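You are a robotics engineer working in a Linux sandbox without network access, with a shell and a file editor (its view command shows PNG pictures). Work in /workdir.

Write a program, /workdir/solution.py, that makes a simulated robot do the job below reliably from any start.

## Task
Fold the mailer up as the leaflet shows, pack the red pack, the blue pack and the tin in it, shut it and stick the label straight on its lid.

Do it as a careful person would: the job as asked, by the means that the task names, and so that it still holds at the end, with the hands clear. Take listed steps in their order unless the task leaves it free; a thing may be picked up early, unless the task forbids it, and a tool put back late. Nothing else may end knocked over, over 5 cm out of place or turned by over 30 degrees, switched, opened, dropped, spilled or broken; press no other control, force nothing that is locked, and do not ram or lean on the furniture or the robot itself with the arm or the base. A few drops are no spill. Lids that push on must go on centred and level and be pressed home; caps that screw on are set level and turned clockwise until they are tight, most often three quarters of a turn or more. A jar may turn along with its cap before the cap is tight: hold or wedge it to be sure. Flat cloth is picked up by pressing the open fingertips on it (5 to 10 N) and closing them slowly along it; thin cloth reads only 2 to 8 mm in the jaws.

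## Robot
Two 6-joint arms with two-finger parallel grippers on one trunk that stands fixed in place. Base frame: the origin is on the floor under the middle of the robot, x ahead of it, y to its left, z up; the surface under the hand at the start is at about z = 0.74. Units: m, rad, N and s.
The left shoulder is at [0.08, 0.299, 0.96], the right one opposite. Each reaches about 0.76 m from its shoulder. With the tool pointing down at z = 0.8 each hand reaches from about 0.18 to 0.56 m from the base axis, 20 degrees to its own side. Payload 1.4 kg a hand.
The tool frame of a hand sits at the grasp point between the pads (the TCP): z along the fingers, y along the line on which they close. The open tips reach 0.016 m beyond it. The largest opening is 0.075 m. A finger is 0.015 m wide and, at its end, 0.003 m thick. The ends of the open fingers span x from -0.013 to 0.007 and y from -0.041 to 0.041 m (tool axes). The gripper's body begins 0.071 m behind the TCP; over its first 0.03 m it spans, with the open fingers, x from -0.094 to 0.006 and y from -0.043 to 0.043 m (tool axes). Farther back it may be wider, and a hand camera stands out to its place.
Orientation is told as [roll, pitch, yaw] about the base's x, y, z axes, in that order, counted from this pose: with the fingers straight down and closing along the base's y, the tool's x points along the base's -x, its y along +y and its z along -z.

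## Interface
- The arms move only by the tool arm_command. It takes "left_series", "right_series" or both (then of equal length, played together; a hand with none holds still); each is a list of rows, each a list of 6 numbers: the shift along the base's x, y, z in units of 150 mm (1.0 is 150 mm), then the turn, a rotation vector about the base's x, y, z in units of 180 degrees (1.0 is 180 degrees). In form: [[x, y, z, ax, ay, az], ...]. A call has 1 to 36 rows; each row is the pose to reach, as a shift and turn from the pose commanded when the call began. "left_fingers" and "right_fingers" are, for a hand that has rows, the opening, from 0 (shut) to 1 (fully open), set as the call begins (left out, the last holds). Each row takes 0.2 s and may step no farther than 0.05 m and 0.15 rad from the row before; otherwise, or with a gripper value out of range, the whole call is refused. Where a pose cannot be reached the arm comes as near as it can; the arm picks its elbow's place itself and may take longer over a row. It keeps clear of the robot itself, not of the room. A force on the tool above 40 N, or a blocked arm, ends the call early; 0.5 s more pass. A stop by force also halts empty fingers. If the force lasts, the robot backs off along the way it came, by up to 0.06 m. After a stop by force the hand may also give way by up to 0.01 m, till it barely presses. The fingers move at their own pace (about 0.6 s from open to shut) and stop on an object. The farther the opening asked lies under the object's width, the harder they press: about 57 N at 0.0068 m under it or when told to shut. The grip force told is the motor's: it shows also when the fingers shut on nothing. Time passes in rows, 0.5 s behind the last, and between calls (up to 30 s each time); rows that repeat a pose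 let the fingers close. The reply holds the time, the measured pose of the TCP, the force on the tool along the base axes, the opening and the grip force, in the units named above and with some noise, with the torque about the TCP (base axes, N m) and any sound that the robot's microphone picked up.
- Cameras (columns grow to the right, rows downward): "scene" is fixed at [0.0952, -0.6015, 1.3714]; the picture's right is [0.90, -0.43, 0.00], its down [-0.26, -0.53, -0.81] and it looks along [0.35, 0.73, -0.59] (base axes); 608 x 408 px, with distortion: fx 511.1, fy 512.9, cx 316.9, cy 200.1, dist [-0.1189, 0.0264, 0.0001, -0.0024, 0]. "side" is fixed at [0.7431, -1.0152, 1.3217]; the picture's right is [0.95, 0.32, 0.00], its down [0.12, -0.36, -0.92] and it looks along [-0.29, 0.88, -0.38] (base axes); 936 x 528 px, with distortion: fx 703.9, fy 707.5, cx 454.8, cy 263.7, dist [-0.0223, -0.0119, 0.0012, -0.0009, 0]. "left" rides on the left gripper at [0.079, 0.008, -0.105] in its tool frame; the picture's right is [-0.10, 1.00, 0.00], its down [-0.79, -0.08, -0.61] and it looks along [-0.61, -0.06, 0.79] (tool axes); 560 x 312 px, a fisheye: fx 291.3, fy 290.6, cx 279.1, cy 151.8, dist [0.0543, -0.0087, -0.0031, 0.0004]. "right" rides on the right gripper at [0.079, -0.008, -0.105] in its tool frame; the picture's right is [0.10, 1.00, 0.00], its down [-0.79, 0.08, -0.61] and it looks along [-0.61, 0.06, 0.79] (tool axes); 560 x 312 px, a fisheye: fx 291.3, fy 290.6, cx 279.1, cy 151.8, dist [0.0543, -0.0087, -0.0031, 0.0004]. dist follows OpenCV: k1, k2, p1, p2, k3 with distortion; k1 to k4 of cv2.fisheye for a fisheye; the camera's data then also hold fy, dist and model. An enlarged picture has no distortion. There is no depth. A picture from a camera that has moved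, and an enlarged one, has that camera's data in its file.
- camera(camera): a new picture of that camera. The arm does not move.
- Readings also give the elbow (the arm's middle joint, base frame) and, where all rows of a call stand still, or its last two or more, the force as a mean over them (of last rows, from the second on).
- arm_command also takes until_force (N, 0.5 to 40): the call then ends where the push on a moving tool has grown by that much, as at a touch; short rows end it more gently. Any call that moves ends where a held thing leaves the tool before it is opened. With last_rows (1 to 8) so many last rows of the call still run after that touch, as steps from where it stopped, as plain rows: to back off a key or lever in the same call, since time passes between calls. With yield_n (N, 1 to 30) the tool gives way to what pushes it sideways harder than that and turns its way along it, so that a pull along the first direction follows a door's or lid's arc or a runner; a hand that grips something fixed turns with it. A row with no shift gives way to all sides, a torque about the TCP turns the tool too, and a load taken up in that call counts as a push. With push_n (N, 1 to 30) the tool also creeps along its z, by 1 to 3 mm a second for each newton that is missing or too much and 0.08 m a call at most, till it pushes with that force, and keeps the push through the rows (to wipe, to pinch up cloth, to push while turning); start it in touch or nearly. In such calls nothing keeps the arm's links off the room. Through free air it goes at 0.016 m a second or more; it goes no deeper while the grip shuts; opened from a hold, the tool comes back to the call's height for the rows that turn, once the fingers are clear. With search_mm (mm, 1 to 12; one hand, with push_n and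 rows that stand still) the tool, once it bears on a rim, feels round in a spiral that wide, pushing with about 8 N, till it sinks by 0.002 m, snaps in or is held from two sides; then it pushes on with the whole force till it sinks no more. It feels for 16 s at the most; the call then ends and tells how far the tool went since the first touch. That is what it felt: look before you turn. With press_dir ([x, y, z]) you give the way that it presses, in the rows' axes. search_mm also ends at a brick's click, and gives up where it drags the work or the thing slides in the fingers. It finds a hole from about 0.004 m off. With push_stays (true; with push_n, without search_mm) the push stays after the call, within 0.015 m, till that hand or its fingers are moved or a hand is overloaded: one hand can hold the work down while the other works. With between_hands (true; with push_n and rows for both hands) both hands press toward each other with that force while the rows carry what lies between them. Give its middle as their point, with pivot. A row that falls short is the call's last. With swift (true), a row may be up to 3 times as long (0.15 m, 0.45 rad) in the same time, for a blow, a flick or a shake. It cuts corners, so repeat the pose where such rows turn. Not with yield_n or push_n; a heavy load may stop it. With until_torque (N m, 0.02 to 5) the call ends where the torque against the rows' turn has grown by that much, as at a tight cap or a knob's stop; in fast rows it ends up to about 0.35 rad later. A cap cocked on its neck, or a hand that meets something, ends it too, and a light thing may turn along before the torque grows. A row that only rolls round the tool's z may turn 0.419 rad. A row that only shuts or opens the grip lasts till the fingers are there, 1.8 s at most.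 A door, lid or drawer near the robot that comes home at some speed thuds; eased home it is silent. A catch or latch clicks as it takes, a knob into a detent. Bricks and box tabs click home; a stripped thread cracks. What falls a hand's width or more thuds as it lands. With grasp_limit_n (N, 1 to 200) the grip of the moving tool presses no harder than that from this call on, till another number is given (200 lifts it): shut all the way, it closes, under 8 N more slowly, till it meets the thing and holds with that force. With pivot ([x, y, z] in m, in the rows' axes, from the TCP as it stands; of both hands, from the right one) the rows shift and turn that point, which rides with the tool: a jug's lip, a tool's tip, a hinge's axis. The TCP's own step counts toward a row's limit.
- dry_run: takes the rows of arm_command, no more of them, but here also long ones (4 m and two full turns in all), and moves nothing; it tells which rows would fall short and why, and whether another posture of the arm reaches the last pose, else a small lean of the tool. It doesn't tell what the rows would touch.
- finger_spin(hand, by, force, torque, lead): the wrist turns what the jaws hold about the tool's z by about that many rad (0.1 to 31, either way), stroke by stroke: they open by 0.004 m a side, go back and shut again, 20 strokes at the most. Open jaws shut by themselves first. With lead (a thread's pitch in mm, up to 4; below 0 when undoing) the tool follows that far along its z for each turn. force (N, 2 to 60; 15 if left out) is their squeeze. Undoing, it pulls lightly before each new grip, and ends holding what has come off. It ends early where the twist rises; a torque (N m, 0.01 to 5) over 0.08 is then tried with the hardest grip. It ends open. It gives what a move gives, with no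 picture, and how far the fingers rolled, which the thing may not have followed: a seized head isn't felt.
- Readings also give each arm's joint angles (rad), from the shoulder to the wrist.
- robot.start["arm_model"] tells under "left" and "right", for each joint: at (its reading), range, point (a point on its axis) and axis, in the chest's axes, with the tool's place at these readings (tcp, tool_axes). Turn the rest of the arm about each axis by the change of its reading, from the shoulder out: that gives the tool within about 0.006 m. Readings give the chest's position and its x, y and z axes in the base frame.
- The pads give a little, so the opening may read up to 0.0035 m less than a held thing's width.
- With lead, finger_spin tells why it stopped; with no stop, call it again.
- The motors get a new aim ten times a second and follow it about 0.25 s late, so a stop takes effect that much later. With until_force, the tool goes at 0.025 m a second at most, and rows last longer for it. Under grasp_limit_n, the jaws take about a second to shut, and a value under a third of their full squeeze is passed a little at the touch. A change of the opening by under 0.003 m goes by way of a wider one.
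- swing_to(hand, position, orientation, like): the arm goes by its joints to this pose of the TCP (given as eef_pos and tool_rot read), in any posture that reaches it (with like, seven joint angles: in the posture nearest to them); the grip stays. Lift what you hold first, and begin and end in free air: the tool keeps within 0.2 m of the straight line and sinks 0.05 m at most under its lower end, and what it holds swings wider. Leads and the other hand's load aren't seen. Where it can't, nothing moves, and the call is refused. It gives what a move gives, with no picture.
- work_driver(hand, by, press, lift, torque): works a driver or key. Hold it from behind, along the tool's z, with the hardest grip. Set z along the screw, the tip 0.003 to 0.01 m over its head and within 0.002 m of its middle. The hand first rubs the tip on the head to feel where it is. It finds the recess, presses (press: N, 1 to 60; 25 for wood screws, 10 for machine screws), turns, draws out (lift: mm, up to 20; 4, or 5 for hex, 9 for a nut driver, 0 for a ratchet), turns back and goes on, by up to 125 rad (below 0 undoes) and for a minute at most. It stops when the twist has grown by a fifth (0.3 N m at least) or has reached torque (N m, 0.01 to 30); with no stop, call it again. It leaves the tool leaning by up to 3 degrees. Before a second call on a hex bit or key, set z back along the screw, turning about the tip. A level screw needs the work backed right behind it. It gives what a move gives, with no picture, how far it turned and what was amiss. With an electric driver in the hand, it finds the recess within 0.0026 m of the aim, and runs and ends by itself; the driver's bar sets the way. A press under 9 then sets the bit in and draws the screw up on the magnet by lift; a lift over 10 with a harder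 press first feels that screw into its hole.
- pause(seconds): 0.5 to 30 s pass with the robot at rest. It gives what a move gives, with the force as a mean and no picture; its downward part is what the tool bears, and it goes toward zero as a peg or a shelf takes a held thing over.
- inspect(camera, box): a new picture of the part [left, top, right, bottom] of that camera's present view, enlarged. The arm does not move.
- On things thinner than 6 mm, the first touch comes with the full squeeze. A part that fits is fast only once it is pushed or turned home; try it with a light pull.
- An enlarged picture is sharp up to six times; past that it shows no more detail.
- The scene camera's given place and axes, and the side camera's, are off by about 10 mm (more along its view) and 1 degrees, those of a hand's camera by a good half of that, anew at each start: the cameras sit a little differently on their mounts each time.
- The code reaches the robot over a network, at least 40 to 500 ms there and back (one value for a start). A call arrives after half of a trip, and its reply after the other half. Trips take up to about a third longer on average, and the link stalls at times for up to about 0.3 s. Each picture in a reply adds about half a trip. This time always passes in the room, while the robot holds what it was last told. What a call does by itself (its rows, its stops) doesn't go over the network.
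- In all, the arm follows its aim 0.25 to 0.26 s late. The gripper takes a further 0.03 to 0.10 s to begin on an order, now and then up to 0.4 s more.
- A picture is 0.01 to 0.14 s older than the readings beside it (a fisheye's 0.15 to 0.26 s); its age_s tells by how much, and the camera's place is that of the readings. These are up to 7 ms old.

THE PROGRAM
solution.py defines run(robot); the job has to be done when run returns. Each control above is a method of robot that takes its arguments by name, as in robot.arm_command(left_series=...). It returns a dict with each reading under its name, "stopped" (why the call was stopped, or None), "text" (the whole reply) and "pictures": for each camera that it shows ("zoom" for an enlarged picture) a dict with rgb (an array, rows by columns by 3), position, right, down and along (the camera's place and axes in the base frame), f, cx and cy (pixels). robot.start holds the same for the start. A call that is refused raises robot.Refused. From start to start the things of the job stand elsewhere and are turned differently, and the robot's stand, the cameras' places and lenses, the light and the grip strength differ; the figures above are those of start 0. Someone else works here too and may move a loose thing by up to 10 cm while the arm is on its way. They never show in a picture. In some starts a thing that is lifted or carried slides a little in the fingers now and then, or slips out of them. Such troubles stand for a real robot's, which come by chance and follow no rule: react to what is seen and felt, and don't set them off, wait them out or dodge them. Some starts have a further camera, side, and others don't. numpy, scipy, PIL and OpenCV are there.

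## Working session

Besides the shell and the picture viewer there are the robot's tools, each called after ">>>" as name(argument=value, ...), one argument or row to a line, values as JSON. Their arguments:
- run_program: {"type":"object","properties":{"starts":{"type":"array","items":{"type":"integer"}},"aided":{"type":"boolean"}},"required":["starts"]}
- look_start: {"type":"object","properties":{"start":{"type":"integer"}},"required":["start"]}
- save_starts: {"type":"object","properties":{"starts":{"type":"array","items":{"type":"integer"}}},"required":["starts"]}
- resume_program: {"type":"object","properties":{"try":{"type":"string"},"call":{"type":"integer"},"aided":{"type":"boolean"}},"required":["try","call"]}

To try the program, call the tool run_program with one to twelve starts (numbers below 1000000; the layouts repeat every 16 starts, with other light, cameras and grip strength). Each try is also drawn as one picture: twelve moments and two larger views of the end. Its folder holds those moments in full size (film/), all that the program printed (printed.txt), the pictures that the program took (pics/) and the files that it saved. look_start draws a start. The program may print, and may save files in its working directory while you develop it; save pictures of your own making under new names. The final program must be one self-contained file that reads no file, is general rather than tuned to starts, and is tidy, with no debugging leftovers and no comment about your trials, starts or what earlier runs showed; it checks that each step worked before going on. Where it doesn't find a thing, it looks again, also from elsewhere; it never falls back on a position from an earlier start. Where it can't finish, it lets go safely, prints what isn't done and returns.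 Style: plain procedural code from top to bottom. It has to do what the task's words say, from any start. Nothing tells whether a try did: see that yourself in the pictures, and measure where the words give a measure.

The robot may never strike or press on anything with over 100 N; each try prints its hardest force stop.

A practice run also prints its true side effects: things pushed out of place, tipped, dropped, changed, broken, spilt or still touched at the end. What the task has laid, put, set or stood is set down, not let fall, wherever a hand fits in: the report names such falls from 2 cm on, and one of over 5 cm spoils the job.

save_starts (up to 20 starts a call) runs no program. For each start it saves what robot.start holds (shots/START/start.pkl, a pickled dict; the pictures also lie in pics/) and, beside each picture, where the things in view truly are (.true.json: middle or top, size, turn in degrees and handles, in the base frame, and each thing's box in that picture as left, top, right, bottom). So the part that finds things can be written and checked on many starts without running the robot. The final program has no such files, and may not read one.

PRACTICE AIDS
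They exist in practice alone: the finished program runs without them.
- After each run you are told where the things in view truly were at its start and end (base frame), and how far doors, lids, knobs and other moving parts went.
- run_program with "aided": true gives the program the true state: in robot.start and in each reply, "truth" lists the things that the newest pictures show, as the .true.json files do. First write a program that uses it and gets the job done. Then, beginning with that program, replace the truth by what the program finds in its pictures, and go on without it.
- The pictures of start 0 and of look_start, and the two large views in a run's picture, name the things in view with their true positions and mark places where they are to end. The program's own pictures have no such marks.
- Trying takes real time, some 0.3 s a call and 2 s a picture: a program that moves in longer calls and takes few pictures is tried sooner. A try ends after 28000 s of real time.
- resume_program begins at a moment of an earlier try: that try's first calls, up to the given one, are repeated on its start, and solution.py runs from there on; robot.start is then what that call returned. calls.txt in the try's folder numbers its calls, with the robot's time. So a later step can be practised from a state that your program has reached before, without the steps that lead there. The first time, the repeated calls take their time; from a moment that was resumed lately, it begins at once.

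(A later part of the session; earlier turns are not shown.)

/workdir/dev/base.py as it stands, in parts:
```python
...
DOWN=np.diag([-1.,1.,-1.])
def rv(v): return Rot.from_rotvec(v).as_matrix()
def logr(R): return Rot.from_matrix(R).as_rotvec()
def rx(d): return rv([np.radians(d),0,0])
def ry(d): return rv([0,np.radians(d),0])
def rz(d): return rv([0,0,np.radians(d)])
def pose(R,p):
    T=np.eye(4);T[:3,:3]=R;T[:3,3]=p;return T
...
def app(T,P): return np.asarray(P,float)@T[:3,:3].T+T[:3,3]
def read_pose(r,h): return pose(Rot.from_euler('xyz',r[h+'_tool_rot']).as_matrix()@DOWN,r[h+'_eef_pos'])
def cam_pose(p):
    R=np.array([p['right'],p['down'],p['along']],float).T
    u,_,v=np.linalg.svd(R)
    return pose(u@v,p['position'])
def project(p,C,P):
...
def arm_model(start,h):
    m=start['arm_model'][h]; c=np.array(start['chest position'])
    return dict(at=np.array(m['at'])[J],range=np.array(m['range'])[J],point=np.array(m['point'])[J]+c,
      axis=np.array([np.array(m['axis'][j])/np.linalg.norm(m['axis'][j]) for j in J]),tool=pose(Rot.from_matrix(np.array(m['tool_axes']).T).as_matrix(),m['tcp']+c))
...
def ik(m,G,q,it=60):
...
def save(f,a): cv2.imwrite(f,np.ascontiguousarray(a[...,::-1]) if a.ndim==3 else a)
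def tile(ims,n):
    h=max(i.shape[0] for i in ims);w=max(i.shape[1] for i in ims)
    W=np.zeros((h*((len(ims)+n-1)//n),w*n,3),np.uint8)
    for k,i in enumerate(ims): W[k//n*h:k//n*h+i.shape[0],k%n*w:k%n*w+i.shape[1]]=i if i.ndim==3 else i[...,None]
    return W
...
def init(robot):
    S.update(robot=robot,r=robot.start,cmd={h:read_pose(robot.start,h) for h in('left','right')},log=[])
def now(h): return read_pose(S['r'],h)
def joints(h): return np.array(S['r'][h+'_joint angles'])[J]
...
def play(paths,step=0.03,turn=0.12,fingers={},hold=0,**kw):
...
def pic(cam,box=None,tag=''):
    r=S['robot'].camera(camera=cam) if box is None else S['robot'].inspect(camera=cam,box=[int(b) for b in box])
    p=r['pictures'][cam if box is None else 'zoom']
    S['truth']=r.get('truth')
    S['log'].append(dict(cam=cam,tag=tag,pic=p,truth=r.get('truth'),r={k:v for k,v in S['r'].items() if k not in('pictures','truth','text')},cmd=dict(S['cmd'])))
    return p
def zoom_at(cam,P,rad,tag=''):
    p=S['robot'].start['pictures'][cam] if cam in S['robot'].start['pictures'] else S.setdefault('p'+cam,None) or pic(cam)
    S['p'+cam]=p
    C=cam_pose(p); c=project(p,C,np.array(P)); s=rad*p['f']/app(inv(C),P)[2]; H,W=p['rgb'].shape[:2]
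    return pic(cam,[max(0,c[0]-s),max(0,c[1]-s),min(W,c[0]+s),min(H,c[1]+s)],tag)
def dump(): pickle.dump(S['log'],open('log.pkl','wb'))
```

View /workdir/tmp/ortho.png

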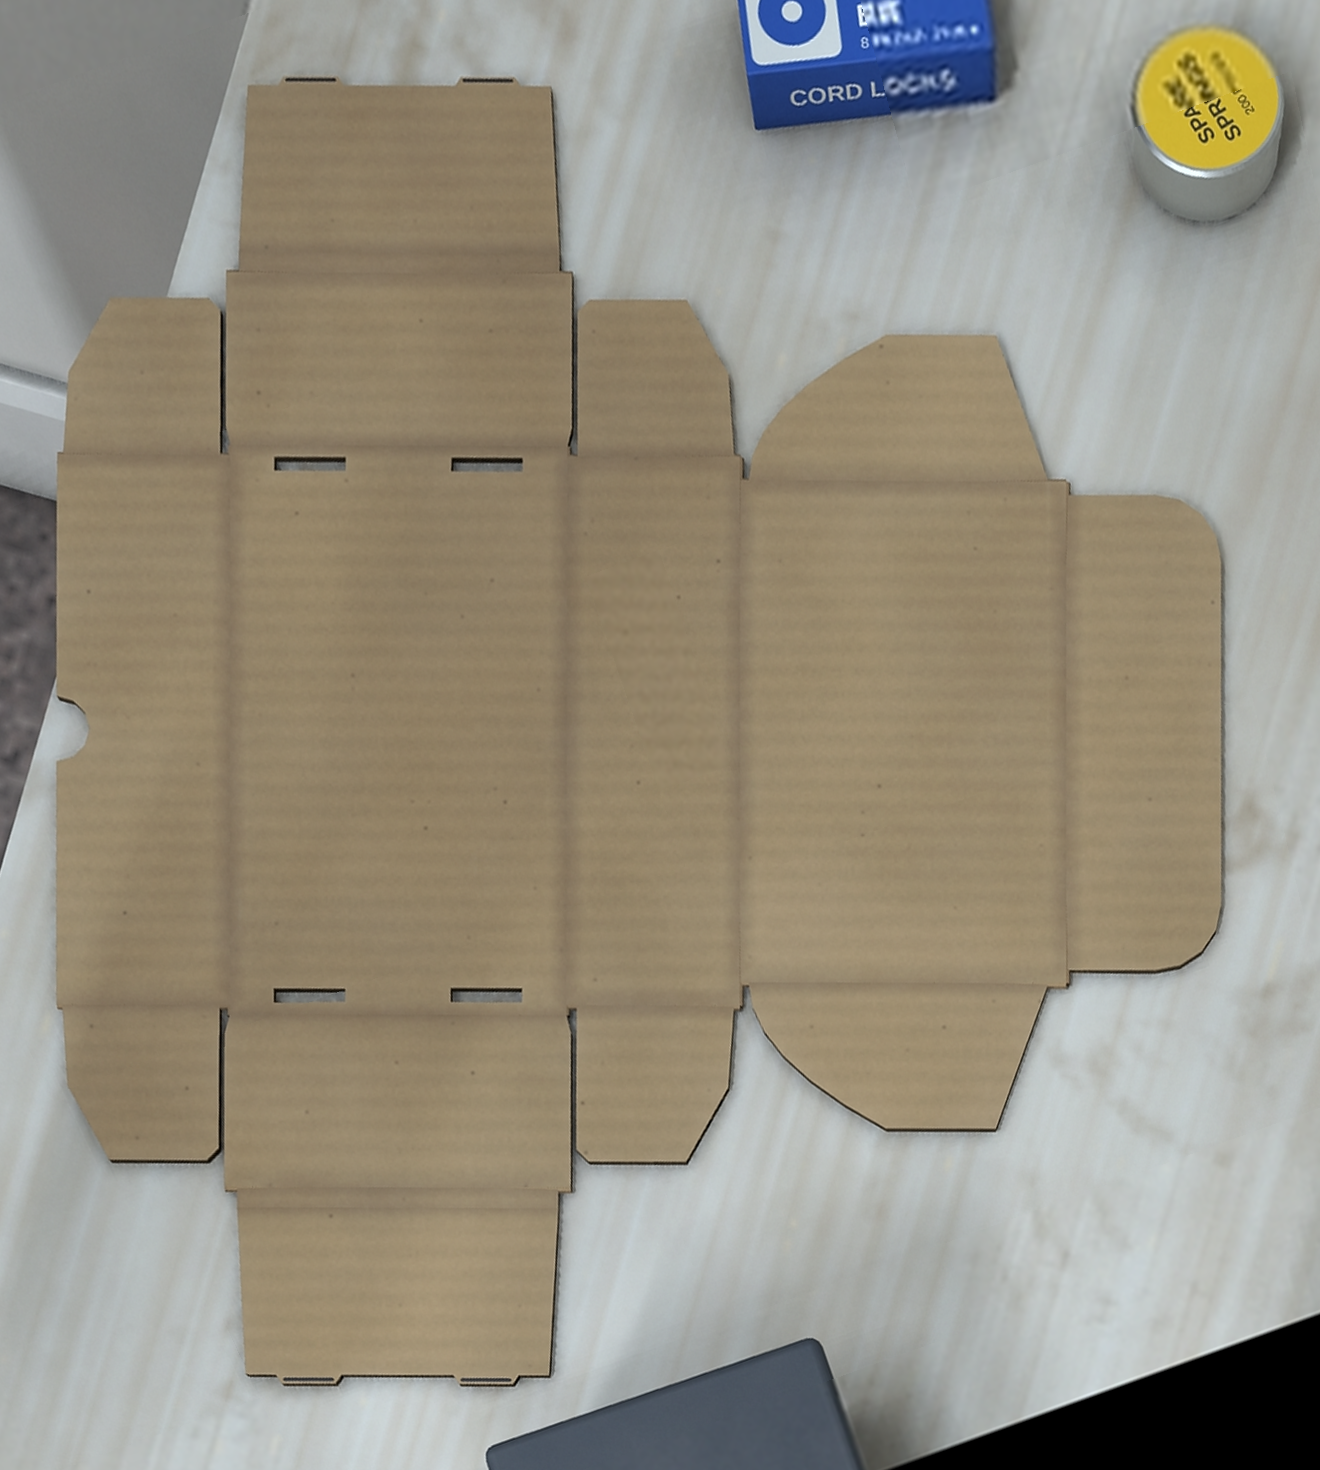

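```bash
cd /workdir && cat > solution.py <<'E'
import sys; sys.path.insert(0,'/workdir/dev')
from base import *
def run(robot):
    init(robot)
    park={'left':pose(DOWN,[0.27,0.40,0.98]),'right':pose(DOWN,[0.27,-0.40,0.98])}
    play({h:[park[h]] for h in park})
    C=cam_pose(robot.start['pictures']['scene'])
    p0=np.array([0.42,-0.12,0.93]); d=p0+[0,0,.05]-C[:3,3]; d/=np.linalg.norm(d)
    m=arm_model(robot.start,'right')
    for axis,sg in((0,1),(1,1),(1,-1)):
        best=None
        for a in range(0,360,10):
            z=np.cross(d,[0,0,1]);z/=np.linalg.norm(z); z=rv(d*np.radians(a))@z
            R=np.c_[sg*d,np.cross(z,sg*d),z] if axis==0 else np.c_[np.cross(sg*d,z),sg*d,z]
            G=pose(R,p0); q,e=ik(m,G,m['at'])
            mar=min((q-m['range'][:,0]).min(),(m['range'][:,1]-q).min())
            if e<1e-3 and z[2]<0.1 and(best is None or mar>best[0]): best=(mar,G,q)
        if best is None: continue
        print(axis,sg,best[0],best[2]); G=best[1]
        for f in((0,1) if axis==0 else (0,)):
            play({'right':[G]},fingers={'right':f},hold=4)
            zoom_at('scene',app(G,[-0.02,0,-0.09]),0.15,'g')
            zoom_at('scene',app(G,[-0.02,0,-0.03]),0.06,'g')
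            pic('right',tag='f')
        play({'right':[pose(DOWN,[0.35,-0.2,0.96])]})
    play({'right':[park['right']]})
    rng=np.random.default_rng(0)
    for h,s in(('right',1),('left',-1)):
        m=arm_model(robot.start,h); n=0
        while n<16:
            R=rz(s*rng.uniform(-30,110))@ry(-rng.uniform(-25,40))@rx(rng.uniform(-35,35))@DOWN
            G=pose(R,[rng.uniform(.27,.48),-s*rng.uniform(-0.1,.15)+0.04,rng.uniform(.80,.92)])
            q,e=ik(m,G,m['at']); mar=min((q-m['range'][:,0]).min(),(m['range'][:,1]-q).min())
            c=app(G,[0.079,0,-0.105]); d=R@[-0.4,0,0.92]; hit=c+d*(0.743-c[2])/d[2]
            if e>1e-3 or mar<0.15 or np.linalg.norm(hit[:2]-[0.38,0.04])>0.13 or np.linalg.norm(G[:2,3]-[0.55,-0.22])<0.2: continue
            n+=1
            r=play({h:[G]},fingers={h:0},hold=2)
            T=now(h); print(h,(T[:3,3]-G[:3,3])*1000,np.degrees(logr(T[:3,:3]@R.T)),'dq',np.degrees(joints(h)-q).round(1),r[h+'_ft_force'])
            pic(h,tag='c')
        play({h:[park[h]]})
    dump()
E
```

```text
(no output)
```

>>> run_program(
  starts=[12],
  aided=true,
)

```text
start 12: the program ran to its end; ended at 162 s after 87 calls; force stops 0; side effects: none; picture: runs/005_start12/film.png
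truly, at the start (base frame, m): mailer middle [0.352, 0.043, 0.741], turned -74.0 degrees; red pack middle [0.355, 0.411, 0.751], turned -101.0 degrees; mailer inside top [0.356, 0.044, 0.743], turned -74.0 degrees; blue pack middle [0.44, 0.308, 0.751], turned 23.0 degrees; tin middle [0.558, 0.309, 0.75], turned 139.0 degrees; label middle [0.511, -0.24, 0.815], turned -55.0 degrees; mailer right front ear middle [0.304, -0.093, 0.741], turned to -0.0 degrees (shut 90.0, open 0.0); mailer front wall middle [0.27, 0.02, 0.741], turned to 0.0 degrees (shut 90.0, open 0.0); mailer right outer wall middle [0.387, -0.077, 0.741], turned to -0.0 degrees (shut 90.0, open 0.0); mailer right wall top middle [0.396, -0.108, 0.741], turned to 0.0 degrees (shut 90.0, open 0.0); mailer right inner wall middle [0.404, -0.139, 0.741], turned to 0.0 degrees (shut 90.0, open 0.0); mailer left inner wall middle [0.3, 0.225, 0.741], turned to 0.0 degrees (shut 90.0, open 0.0); mailer left wall top middle [0.309, 0.194, 0.741], turned to 0.0 degrees (shut 90.0, open 0.0); mailer left front ear middle [0.239, 0.133, 0.741], turned to -0.0 degrees (shut 90.0, open 0.0); mailer left outer wall middle [0.318, 0.163, 0.741], turned to -0.0 degrees (shut 90.0, open 0.0); mailer right back ear middle [0.465, -0.046, 0.741], turned to 0.0 degrees (shut 90.0, open 0.0)
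truly, at the end (base frame, m): mailer middle [0.352, 0.043, 0.741], turned -74.0 degrees; red pack middle [0.355, 0.411, 0.751], turned -101.0 degrees; mailer inside top [0.356, 0.044, 0.743], turned -74.0 degrees; blue pack middle [0.44, 0.308, 0.751], turned 23.0 degrees; tin middle [0.558, 0.309, 0.75], turned 139.0 degrees; label middle [0.511, -0.24, 0.815], turned -55.0 degrees; red cord tip middle [0.377, -0.456, 0.746], turned -90.0 degrees; red cord tip middle [0.377, -0.414, 0.746], turned -90.0 degrees; orange cord tip middle [0.377, -0.504, 0.746], turned -90.0 degrees; orange cord tip middle [0.377, -0.546, 0.746], turned -90.0 degrees; red drawcord middle [0.458, -0.435, 0.743]; orange drawcord middle [0.458, -0.525, 0.743]; mailer left inner wall middle [0.3, 0.225, 0.741], turned to 0.0 degrees (shut 90.0, open 0.0); mailer left wall top middle [0.309, 0.194, 0.741], turned to 0.0 degrees (shut 90.0, open 0.0); mailer left outer wall middle [0.318, 0.163, 0.741], turned to -0.0 degrees (shut 90.0, open 0.0); mailer left back ear middle [0.401, 0.179, 0.741], turned to 0.0 degrees (shut 90.0, open 0.0)
truly, parts that move: mailer right front ear turns from 90 (shut) to 0 (open) degrees: -0 at the start, -0 to -0 on the way, -0 at the end; mailer front wall turns from 90 (shut) to 0 (open) degrees: 0 at the start, 0 to 0 on the way, 0 at the end; mailer right outer wall turns from 90 (shut) to 0 (open) degrees: -0 at the start, -0 to -0 on the way, -0 at the end; mailer right wall top turns from 90 (shut) to 0 (open) degrees: 0 at the start, 0 to 0 on the way, 0 at the end; mailer right inner wall turns from 90 (shut) to 0 (open) degrees: 0 at the start, 0 to 0 on the way, 0 at the end; mailer left inner wall turns from 90 (shut) to 0 (open) degrees: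 0 at the start, 0 to 0 on the way, 0 at the end; mailer left wall top turns from 90 (shut) to 0 (open) degrees: 0 at the start, 0 to 0 on the way, 0 at the end; mailer left front ear turns from 90 (shut) to 0 (open) degrees: -0 at the start, -0 to -0 on the way, -0 at the end
13.4 -22.4] [2.2, 1.0, 0.1]
right [ -10.6766 -117.2683   -1.7129] [-9.2015 17.6914 16.2202] dq [-17.   -0.9   0.3  25.3  -8.7 -32.5] [0.7, 1.2, -0.3]
right [ -13.7547 -115.3571   -3.6252] [ 21.9185 -12.2989   3.1649] dq [-18.7  -9.8  29.6 -21.9 -20.2 -25. ] [1.4, 0.1, 0.0]
right [ -13.752  -116.6178   -0.3178] [-5.9096 15.1572 20.2812] dq [-15.2   8.5 -10.4  33.8   4.9 -37.9] [2.8, 0.9, -0.6]
right [ -11.4802 -115.8402   -0.3394] [ 8.1831 12.2986 21.3128] dq [-18.1  11.5 -11.   38.1  -3.9 -50.2] [-2.0, 0.1, -0.2]
right [ -12.3489 -116.963    -0.9361] [20.8045  8.851  13.0231] dq [-19.7 -16.   32.3 -16.2 -24.1 -31.9] [1.0, -0.2, -0.3]
right [ -15.1453 -114.2691    1.0901] [ 6.2112 21.2724 13.3831] dq [-18.5  -0.9   7.1  15.8 -12.5 -35.3] [-2.0, -0.8, -0.2]
left [-0.9805  4.2985  1.9746] [-0.1029  0.5473  0.5633] dq [-0.5 -0.8  0.5  0.5 -0.6  0.2] [-0.3, 1.8, -0.1]
left [-1.8915 -1.4646  1.953 ] [-0.2306 -0.446   0.2377] dq [ 0.4 -0.6  0.4 -0.5  0.3  0.7] [-1.8, 1.6, 0.6]
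left [ 0.0298 -1.2222 -0.1592] [-0.8165  0.4185  0.2148] dq [-0.2 -0.2 -0.1 -0.4 -0.7 -0.3] [-0.6, 2.1, -0.3]
left [-1.6091  1.3979  5.1708] [ 0.4888 -0.1327 -0.353 ] dq [ 0.2 -0.7  0.   0.7  0.4 -0.3] [0.6, 0.3, -0.1]
left [-1.7245  1.5995 -2.0824] [0.4156 0.3695 0.1694] dq [ 0.   0.1  0.4 -0.   0.3  0.2] [-0.2, -0.3, 0.3]
left [2.0754 0.2982 5.3125] [-0.3141 -0.5006 -0.3271] dq [-0.3 -0.6 -0.4  0.4 -0.4 -0.4] [-1.9, 0.6, 1.3]
left [-1.2829  4.7271 -7.3637] [0.6745 0.785  0.9109] dq [-0.4  0.7  0.5 -0.4  0.5  0.4] [0.3, 0.1, -0.5]
left [1.8835 0.6005 2.4921] [-0.4614  0.0977 -0.144 ] dq [-0.4 -0.4 -0.2  0.  -0.2 -0.6] [-0.4, 2.7, 0.3]
left [-0.9053 -0.617  -2.6123] [0.8779 0.4059 0.459 ] dq [ 0.4  1.  -0.9  1.   0.7  0.7] [0.9, -1.3, 0.1]
left [ 0.9516  0.3314 -3.8363] [ 0.6659  0.1436 -0.3396] dq [-0.   0.8 -0.6  0.3  0.2 -0.4] [0.7, -0.8, -1.3]
left [ 1.3475 -2.1305  1.2905] [-0.2586 -0.2439  0.3786] dq [ 0.2  0.2 -0.4 -0.2  0.2  0.6] [1.0, -1.5, 0.0]
left [-0.0054 -0.2973  2.883 ] [-0.2127 -0.0361 -0.3061] dq [ 0.  -0.5  0.2 -0.  -0.2 -0.3] [-3.5, 3.6, -1.4]
left [-1.1779  0.1388 -2.4181] [0.5447 0.5012 0.0859] dq [ 0.2  0.6 -0.2  0.2  0.3  0.3] [0.3, -2.0, -1.5]
left [-1.5233  2.4448  1.6079] [-0.3913 -0.0879 -0.4519] dq [-0.3 -0.9  0.8 -0.2 -0.3 -0.6] [-0.6, 1.2, -0.5]
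left [-0.7996 -0.481   2.7159] [-0.8383 -0.2654  0.5426] dq [-0.2 -1.1  1.2 -0.9 -0.4  0.4] [-3.3, 1.9, -0.6]
left [-0.296  -1.4435 -1.3924] [ 0.5968 -0.0157  0.22  ] dq [ 0.4  0.6 -0.4  0.2  0.6  0.4] [1.3, -1.4, 0.2]
```

```bash
cd /workdir; head -8 runs/005_start12/printed.txt; cat > tmp/v.py <<'E'
import sys; sys.path.insert(0,'/workdir/dev')
from base import *
L=pickle.load(open('runs/005_start12/log.pkl','rb'))
for e in L:
    if e['tag']=='f': print({k:v for k,v in e['r'].items() if 'left' not in k and 'chest' not in k}, e['cmd']['right'][:3,3])
save('tmp/a.png',tile([e['pic']['rgb'] for e in L if e['tag'] in 'gf'],3))
E
python3 tmp/v.py
```

```text
0 1 0.6867549418237249 [ 0.6788  0.0175  2.3676 -0.1743  2.283   0.7495]
1 1 0.712527249726215 [ 0.822   0.207   2.2529 -0.1618  2.3942 -0.6957]
1 -1 0.016796006526727858 [ 0.2589  0.4244  2.7914 -1.4587  1.3027  2.0427]
right [ 0.0874 -0.9614  3.571 ] [ 0.9791 -0.0689 -0.4881] dq [-0.3 -1.1  1.  -0.5 -0.5  0.3] [-1.3, -2.2, -0.7]
right [-0.437  -0.4175 -3.4243] [-1.2206  0.0372  0.2944] dq [ 0.3  0.6 -0.6  1.1  0.9 -0.6] [1.2, 2.4, -0.7]
right [ 1.2324  0.2211 -1.3282] [-0.0431  0.1511  0.1981] dq [-0.2  0.5 -0.4 -0.  -0.2 -0.3] [1.5, 0.4, -0.6]
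right [ 36.7433 -38.7951   0.781 ] [ 6.9542 -8.4454 10.1939] dq [-11.2  -7.3  15.4 -25.4  -6.6 -21.2] [-0.4, -0.7, -0.7]
right [ 36.1313 -36.0839   5.8989] [14.1278 -3.2601  3.3699] dq [ -8.5  -2.    7.3  -9.6 -13.1 -10.5] [-3.2, -1.5, 0.5]
{'stopped': None, 'time': 7.9, 'right_eef_pos': [0.4166, -0.1226, 0.9281], 'right_tool_rot': [0.501, -1.018, -0.714], 'right_ft_force': [0.0, -1.4, -0.1], 'right_mean force': [-0.58, -1.02, 0.04], 'right_wrist_torque': [-0.02, 0.04, -0.03], 'right_width': 0.0, 'right_grip_force': 41.4, 'right_joint angles': [0.677, 0.007, 0.0, 2.379, -0.164, 2.276, 0.747], 'right_elbow': [0.0772, -0.286, 1.2242], "right joints allow a turn about the tool's z of": [1.222, -2.967]} [ 0.42 -0.12  0.93]
{'stopped': None, 'time': 12.0, 'right_eef_pos': [0.4175, -0.1219, 0.9287], 'right_tool_rot': [0.511, -1.016, -0.728], 'right_ft_force': [-0.4, -0.5, 0.3], 'right_mean force': [-0.57, -0.73, 0.08], 'right_wrist_torque': [-0.02, -0.01, 0.06], 'right_width': 0.075, 'right_grip_force': 0.0, 'right_joint angles': [0.679, 0.01, 0.0, 2.374, -0.164, 2.279, 0.754], 'right_elbow': [0.0779, -0.2861, 1.2239], "right joints allow a turn about the tool's z of": [1.222, -2.967]} [ 0.42 -0.12  0.93]
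{'stopped': None, 'time': 21.4, 'right_eef_pos': [0.421, -0.1198, 0.9339], 'right_tool_rot': [-1.08, -0.278, 1.288], 'right_ft_force': [0.1, -0.4, 1.4], 'right_mean force': [0.12, -0.24, 1.16], 'right_wrist_torque': [0.01, 0.03, 0.01], 'right_width': 0.0, 'right_grip_force': 40.3, 'right_joint angles': [0.819, 0.195, 0.0, 2.248, -0.15, 2.386, -0.688], 'right_elbow': [0.1089, -0.2479, 1.219], "right joints allow a turn about the tool's z of": [2.793, -1.396]} [ 0.42 -0.12  0.93]
{'stopped': None, 'time': 32.5, 'right_eef_pos': [0.4223, -0.1207, 0.9332], 'right_tool_rot': [1.374, 0.504, -1.133], 'right_ft_force': [0.5, -0.6, 1.6], 'right_mean force': [0.36, -0.46, 1.5], 'right_wrist_torque': [-0.03, 0.0, 0.03], 'right_width': 0.0, 'right_grip_force': 41.2, 'right_joint angles': [0.251, 0.414, 0.0, 2.782, -1.445, 1.292, 2.033], 'right_elbow': [0.1822, -0.269, 1.2021], "right joints allow a turn about the tool's z of": [0.0, -4.014]} [ 0.42 -0.12  0.93]
```

View /workdir/tmp/a.png

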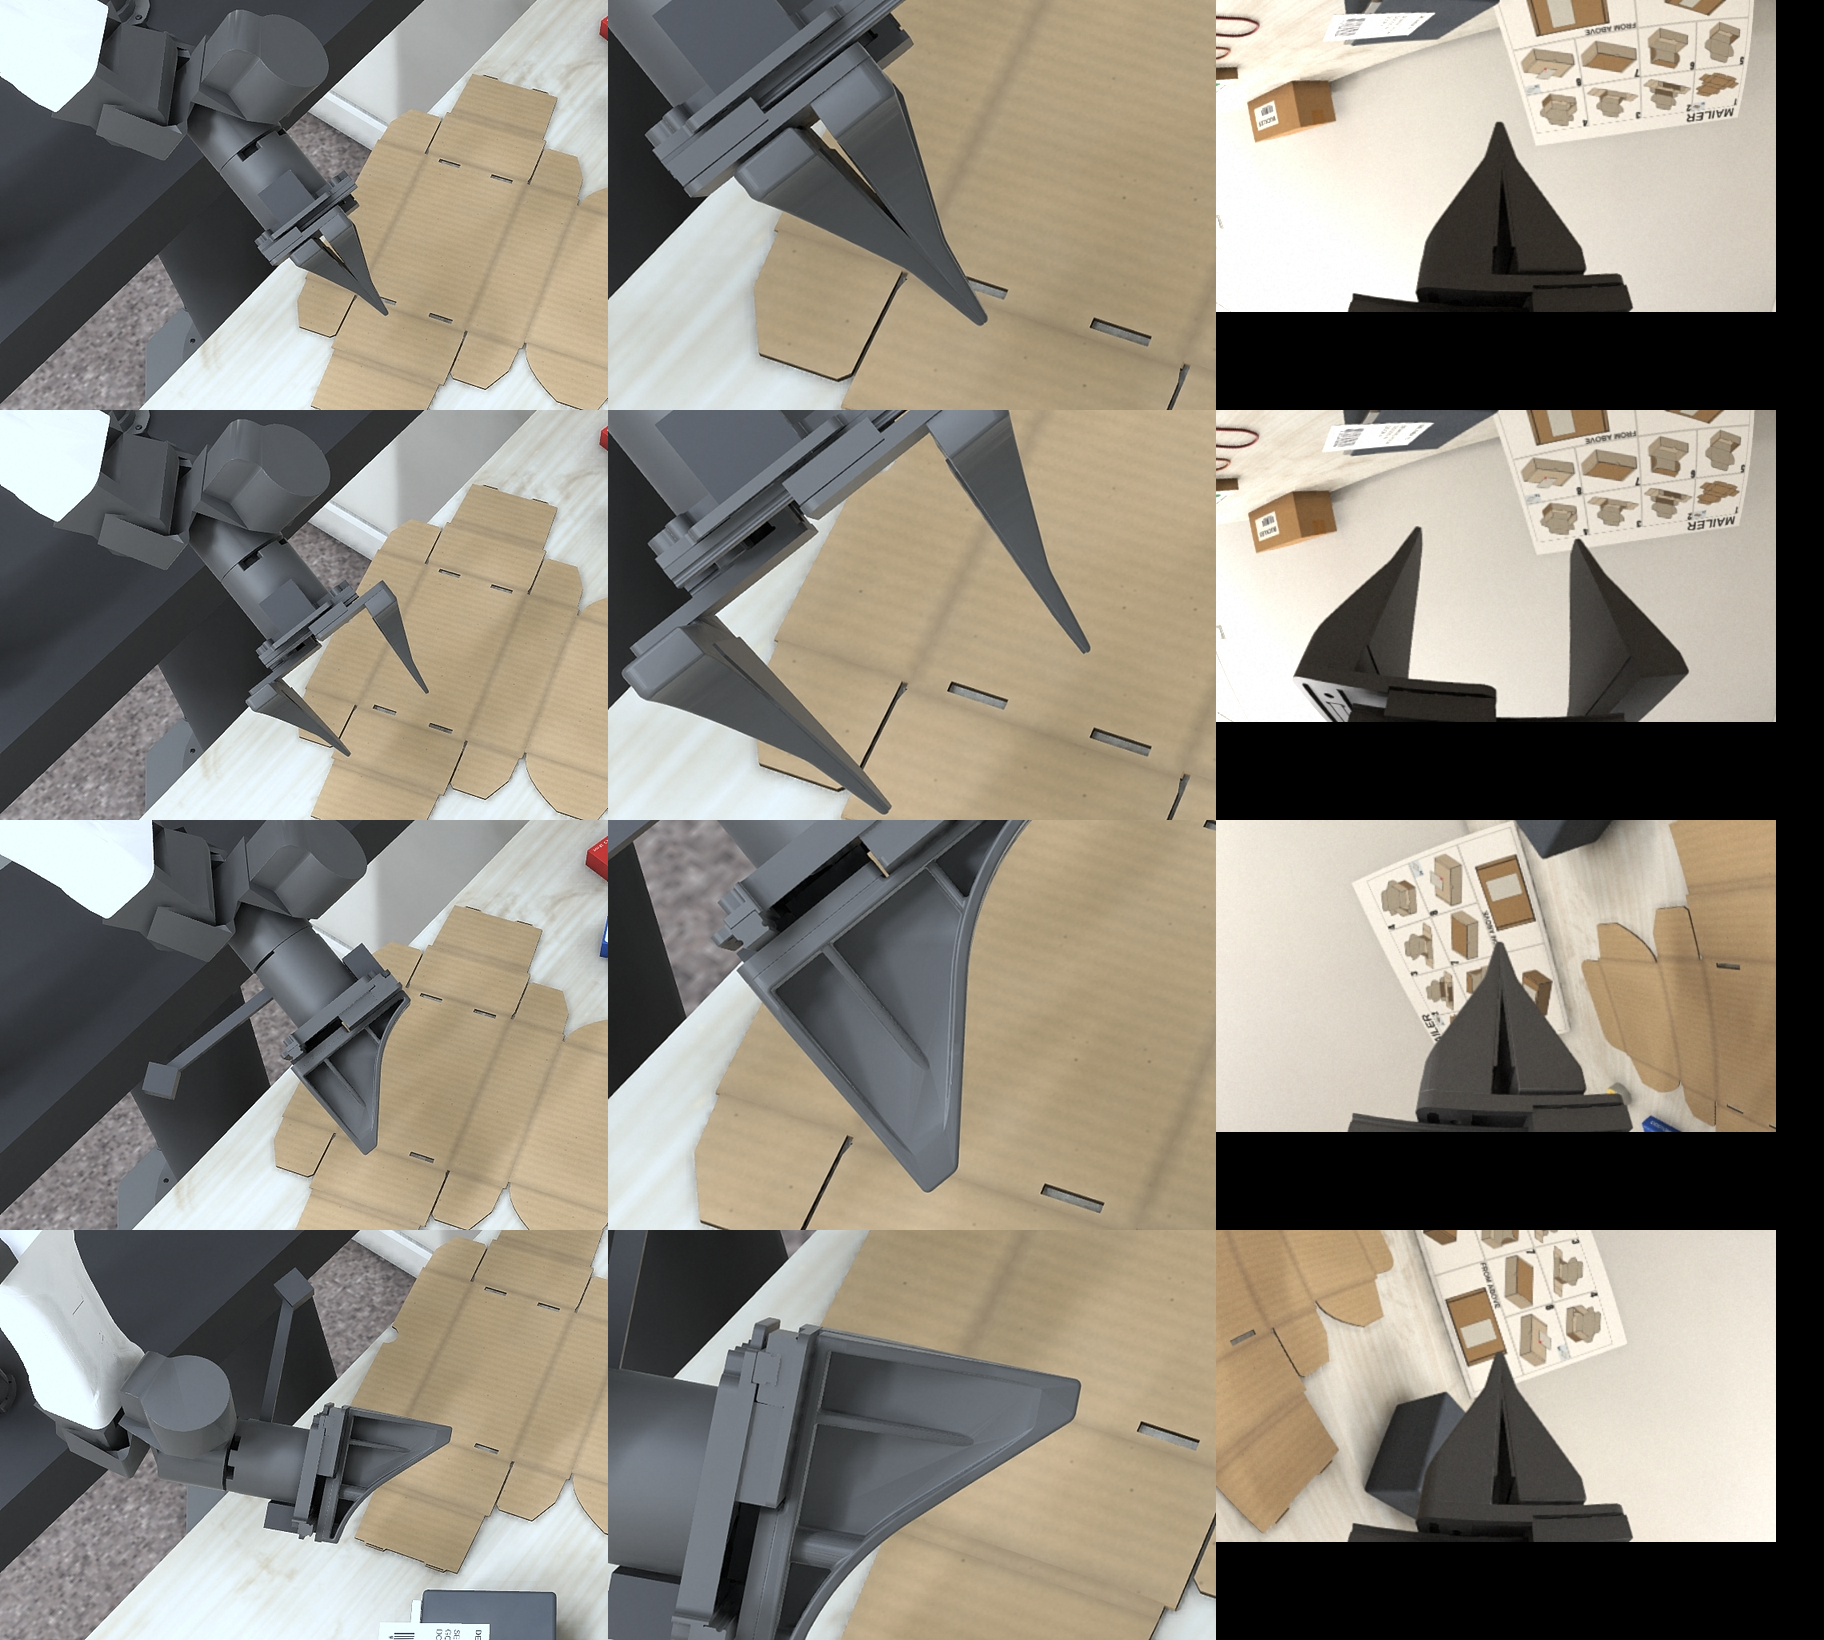

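```bash
cd /workdir && cat > tmp/v.py <<'E'
import sys; sys.path.insert(0,'/workdir/dev')
from base import *
L=pickle.load(open('runs/005_start12/log.pkl','rb'))
G=[e for e in L if e['tag']=='g']
ims=[]
for k,ax in((0,1),(2,1),(4,0)):
    s=3
    A,Z=np.meshgrid(np.arange(-80*s,80*s)/s if ax==1 else np.arange(-140*s,110*s)/s,np.arange(-230*s,30*s)/s)
    P=np.zeros(A.shape+(3,));P[...,ax]=A/1000;P[...,2]=Z/1000
    out=None
    for e in G[k:k+2]:
        p=e['pic'];uv=project(p,cam_pose(p),app(read_pose(e['r'],'right'),P)).astype(np.float32)
        im=cv2.remap(p['rgb'],uv[...,0],uv[...,1],cv2.INTER_CUBIC); H,W=p['rgb'].shape[:2]
        ok=(uv[...,0]>2)&(uv[...,0]<W-3)&(uv[...,1]>2)&(uv[...,1]<H-3)
        if out is None: out=im
        else: out[ok]=im[ok]
    g=(np.round(A*s)%(20*s)==0)|(np.round(Z*s)%(20*s)==0); out[g]=out[g]*0.5+np.array([0,127,0])
    out[(A==0)|(Z==0)]=(255,0,0)
    ims.append(out)
save('tmp/a.png',np.concatenate(ims,1))
C=[e for e in L if e['tag']=='c']
for e in C[:16]: print(e['cmd']['right'][:3,3],e['r']['right_eef_pos'],e['r']['right_joint angles'],[ (k,v) for k,v in e['r'].items() if '_' not in k and 'chest' not in k and 'allow' not in k and k not in('time','stopped')])
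E
python3 tmp/v.py
```

```text
[0.4215 0.0087 0.8372] [0.4216, 0.0077, 0.8408] [0.873, 0.925, 0.0, 1.101, 0.969, 1.988, -0.304] []
[ 0.3451 -0.0029  0.8386] [0.3447, -0.0033, 0.8352] [0.6, 0.44, 0.0, 2.025, 0.159, 1.019, -0.079] []
[ 0.3203 -0.0791  0.807 ] [0.3215, -0.0789, 0.8057] [0.709, 0.197, 0.0, 2.482, -0.11, 1.784, 0.869] []
[ 0.276  -0.0398  0.8019] [0.3127, -0.0786, 0.8027] [0.733, 0.197, 0.0, 2.48, -0.072, 1.803, 0.913] [('right hand out of reach, approached as far as the arm can', "row 1 (row 1: the arm would meet the robot's body; short by 0.014 m and 0.07 rad)")]
[0.3881 0.0753 0.829 ] [0.4242, 0.0392, 0.8349] [0.508, 0.906, 0.0, 1.288, 0.614, 0.826, 0.209] []
[ 0.3305 -0.0065  0.8665] [0.3714, -0.0428, 0.8665] [0.869, 0.604, 0.0, 1.534, 0.935, 1.801, -0.918] []
[ 0.3567 -0.0645  0.8752] [0.398, -0.0981, 0.8776] [0.553, 0.447, 0.0, 1.67, 0.85, 1.384, -0.997] []
[ 0.3947 -0.0721  0.8175] [0.4337, -0.1032, 0.8256] [0.534, 1.012, 0.0, 0.96, 1.435, 1.436, -1.407] []
[0.4789 0.061  0.8219] [0.4721, -0.0577, 0.8284] [0.562, 1.215, 0.0, 0.522, 1.527, 1.403, -1.307] [('right hand out of reach, approached as far as the arm can', 'row 3 (row 3: joint 4 at its end (1 is at the shoulder); short by 0.018 m and 0.035 rad)')]
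[ 0.4107 -0.0387  0.82  ] [0.3999, -0.1555, 0.8174] [0.597, 0.66, 0.0, 1.667, 0.913, 1.763, -1.182] []
[ 0.3094 -0.0281  0.8234] [0.2987, -0.1454, 0.8217] [0.6, 0.342, 0.0, 2.073, 0.845, 1.356, -1.501] []
[0.4032 0.0159 0.8196] [0.3894, -0.0995, 0.816] [0.162, 0.712, 0.0, 1.895, 0.368, 0.665, 0.515] []
[ 0.3588 -0.0794  0.8104] [0.345, -0.196, 0.8101] [0.286, 0.63, 0.0, 1.742, 1.203, 1.222, -1.983] []
[ 0.3377 -0.0592  0.827 ] [0.3262, -0.175, 0.8267] [0.222, 0.719, 0.0, 1.642, 1.332, 0.935, -1.597] []
[0.2936 0.0383 0.8   ] [0.2813, -0.0787, 0.7991] [0.557, 0.499, 0.0, 2.032, 0.555, 1.126, -0.017] []
[ 0.2967 -0.0415  0.8336] [0.2816, -0.1558, 0.8347] [0.506, 0.545, 0.0, 1.817, 1.159, 1.229, -1.107] []
```

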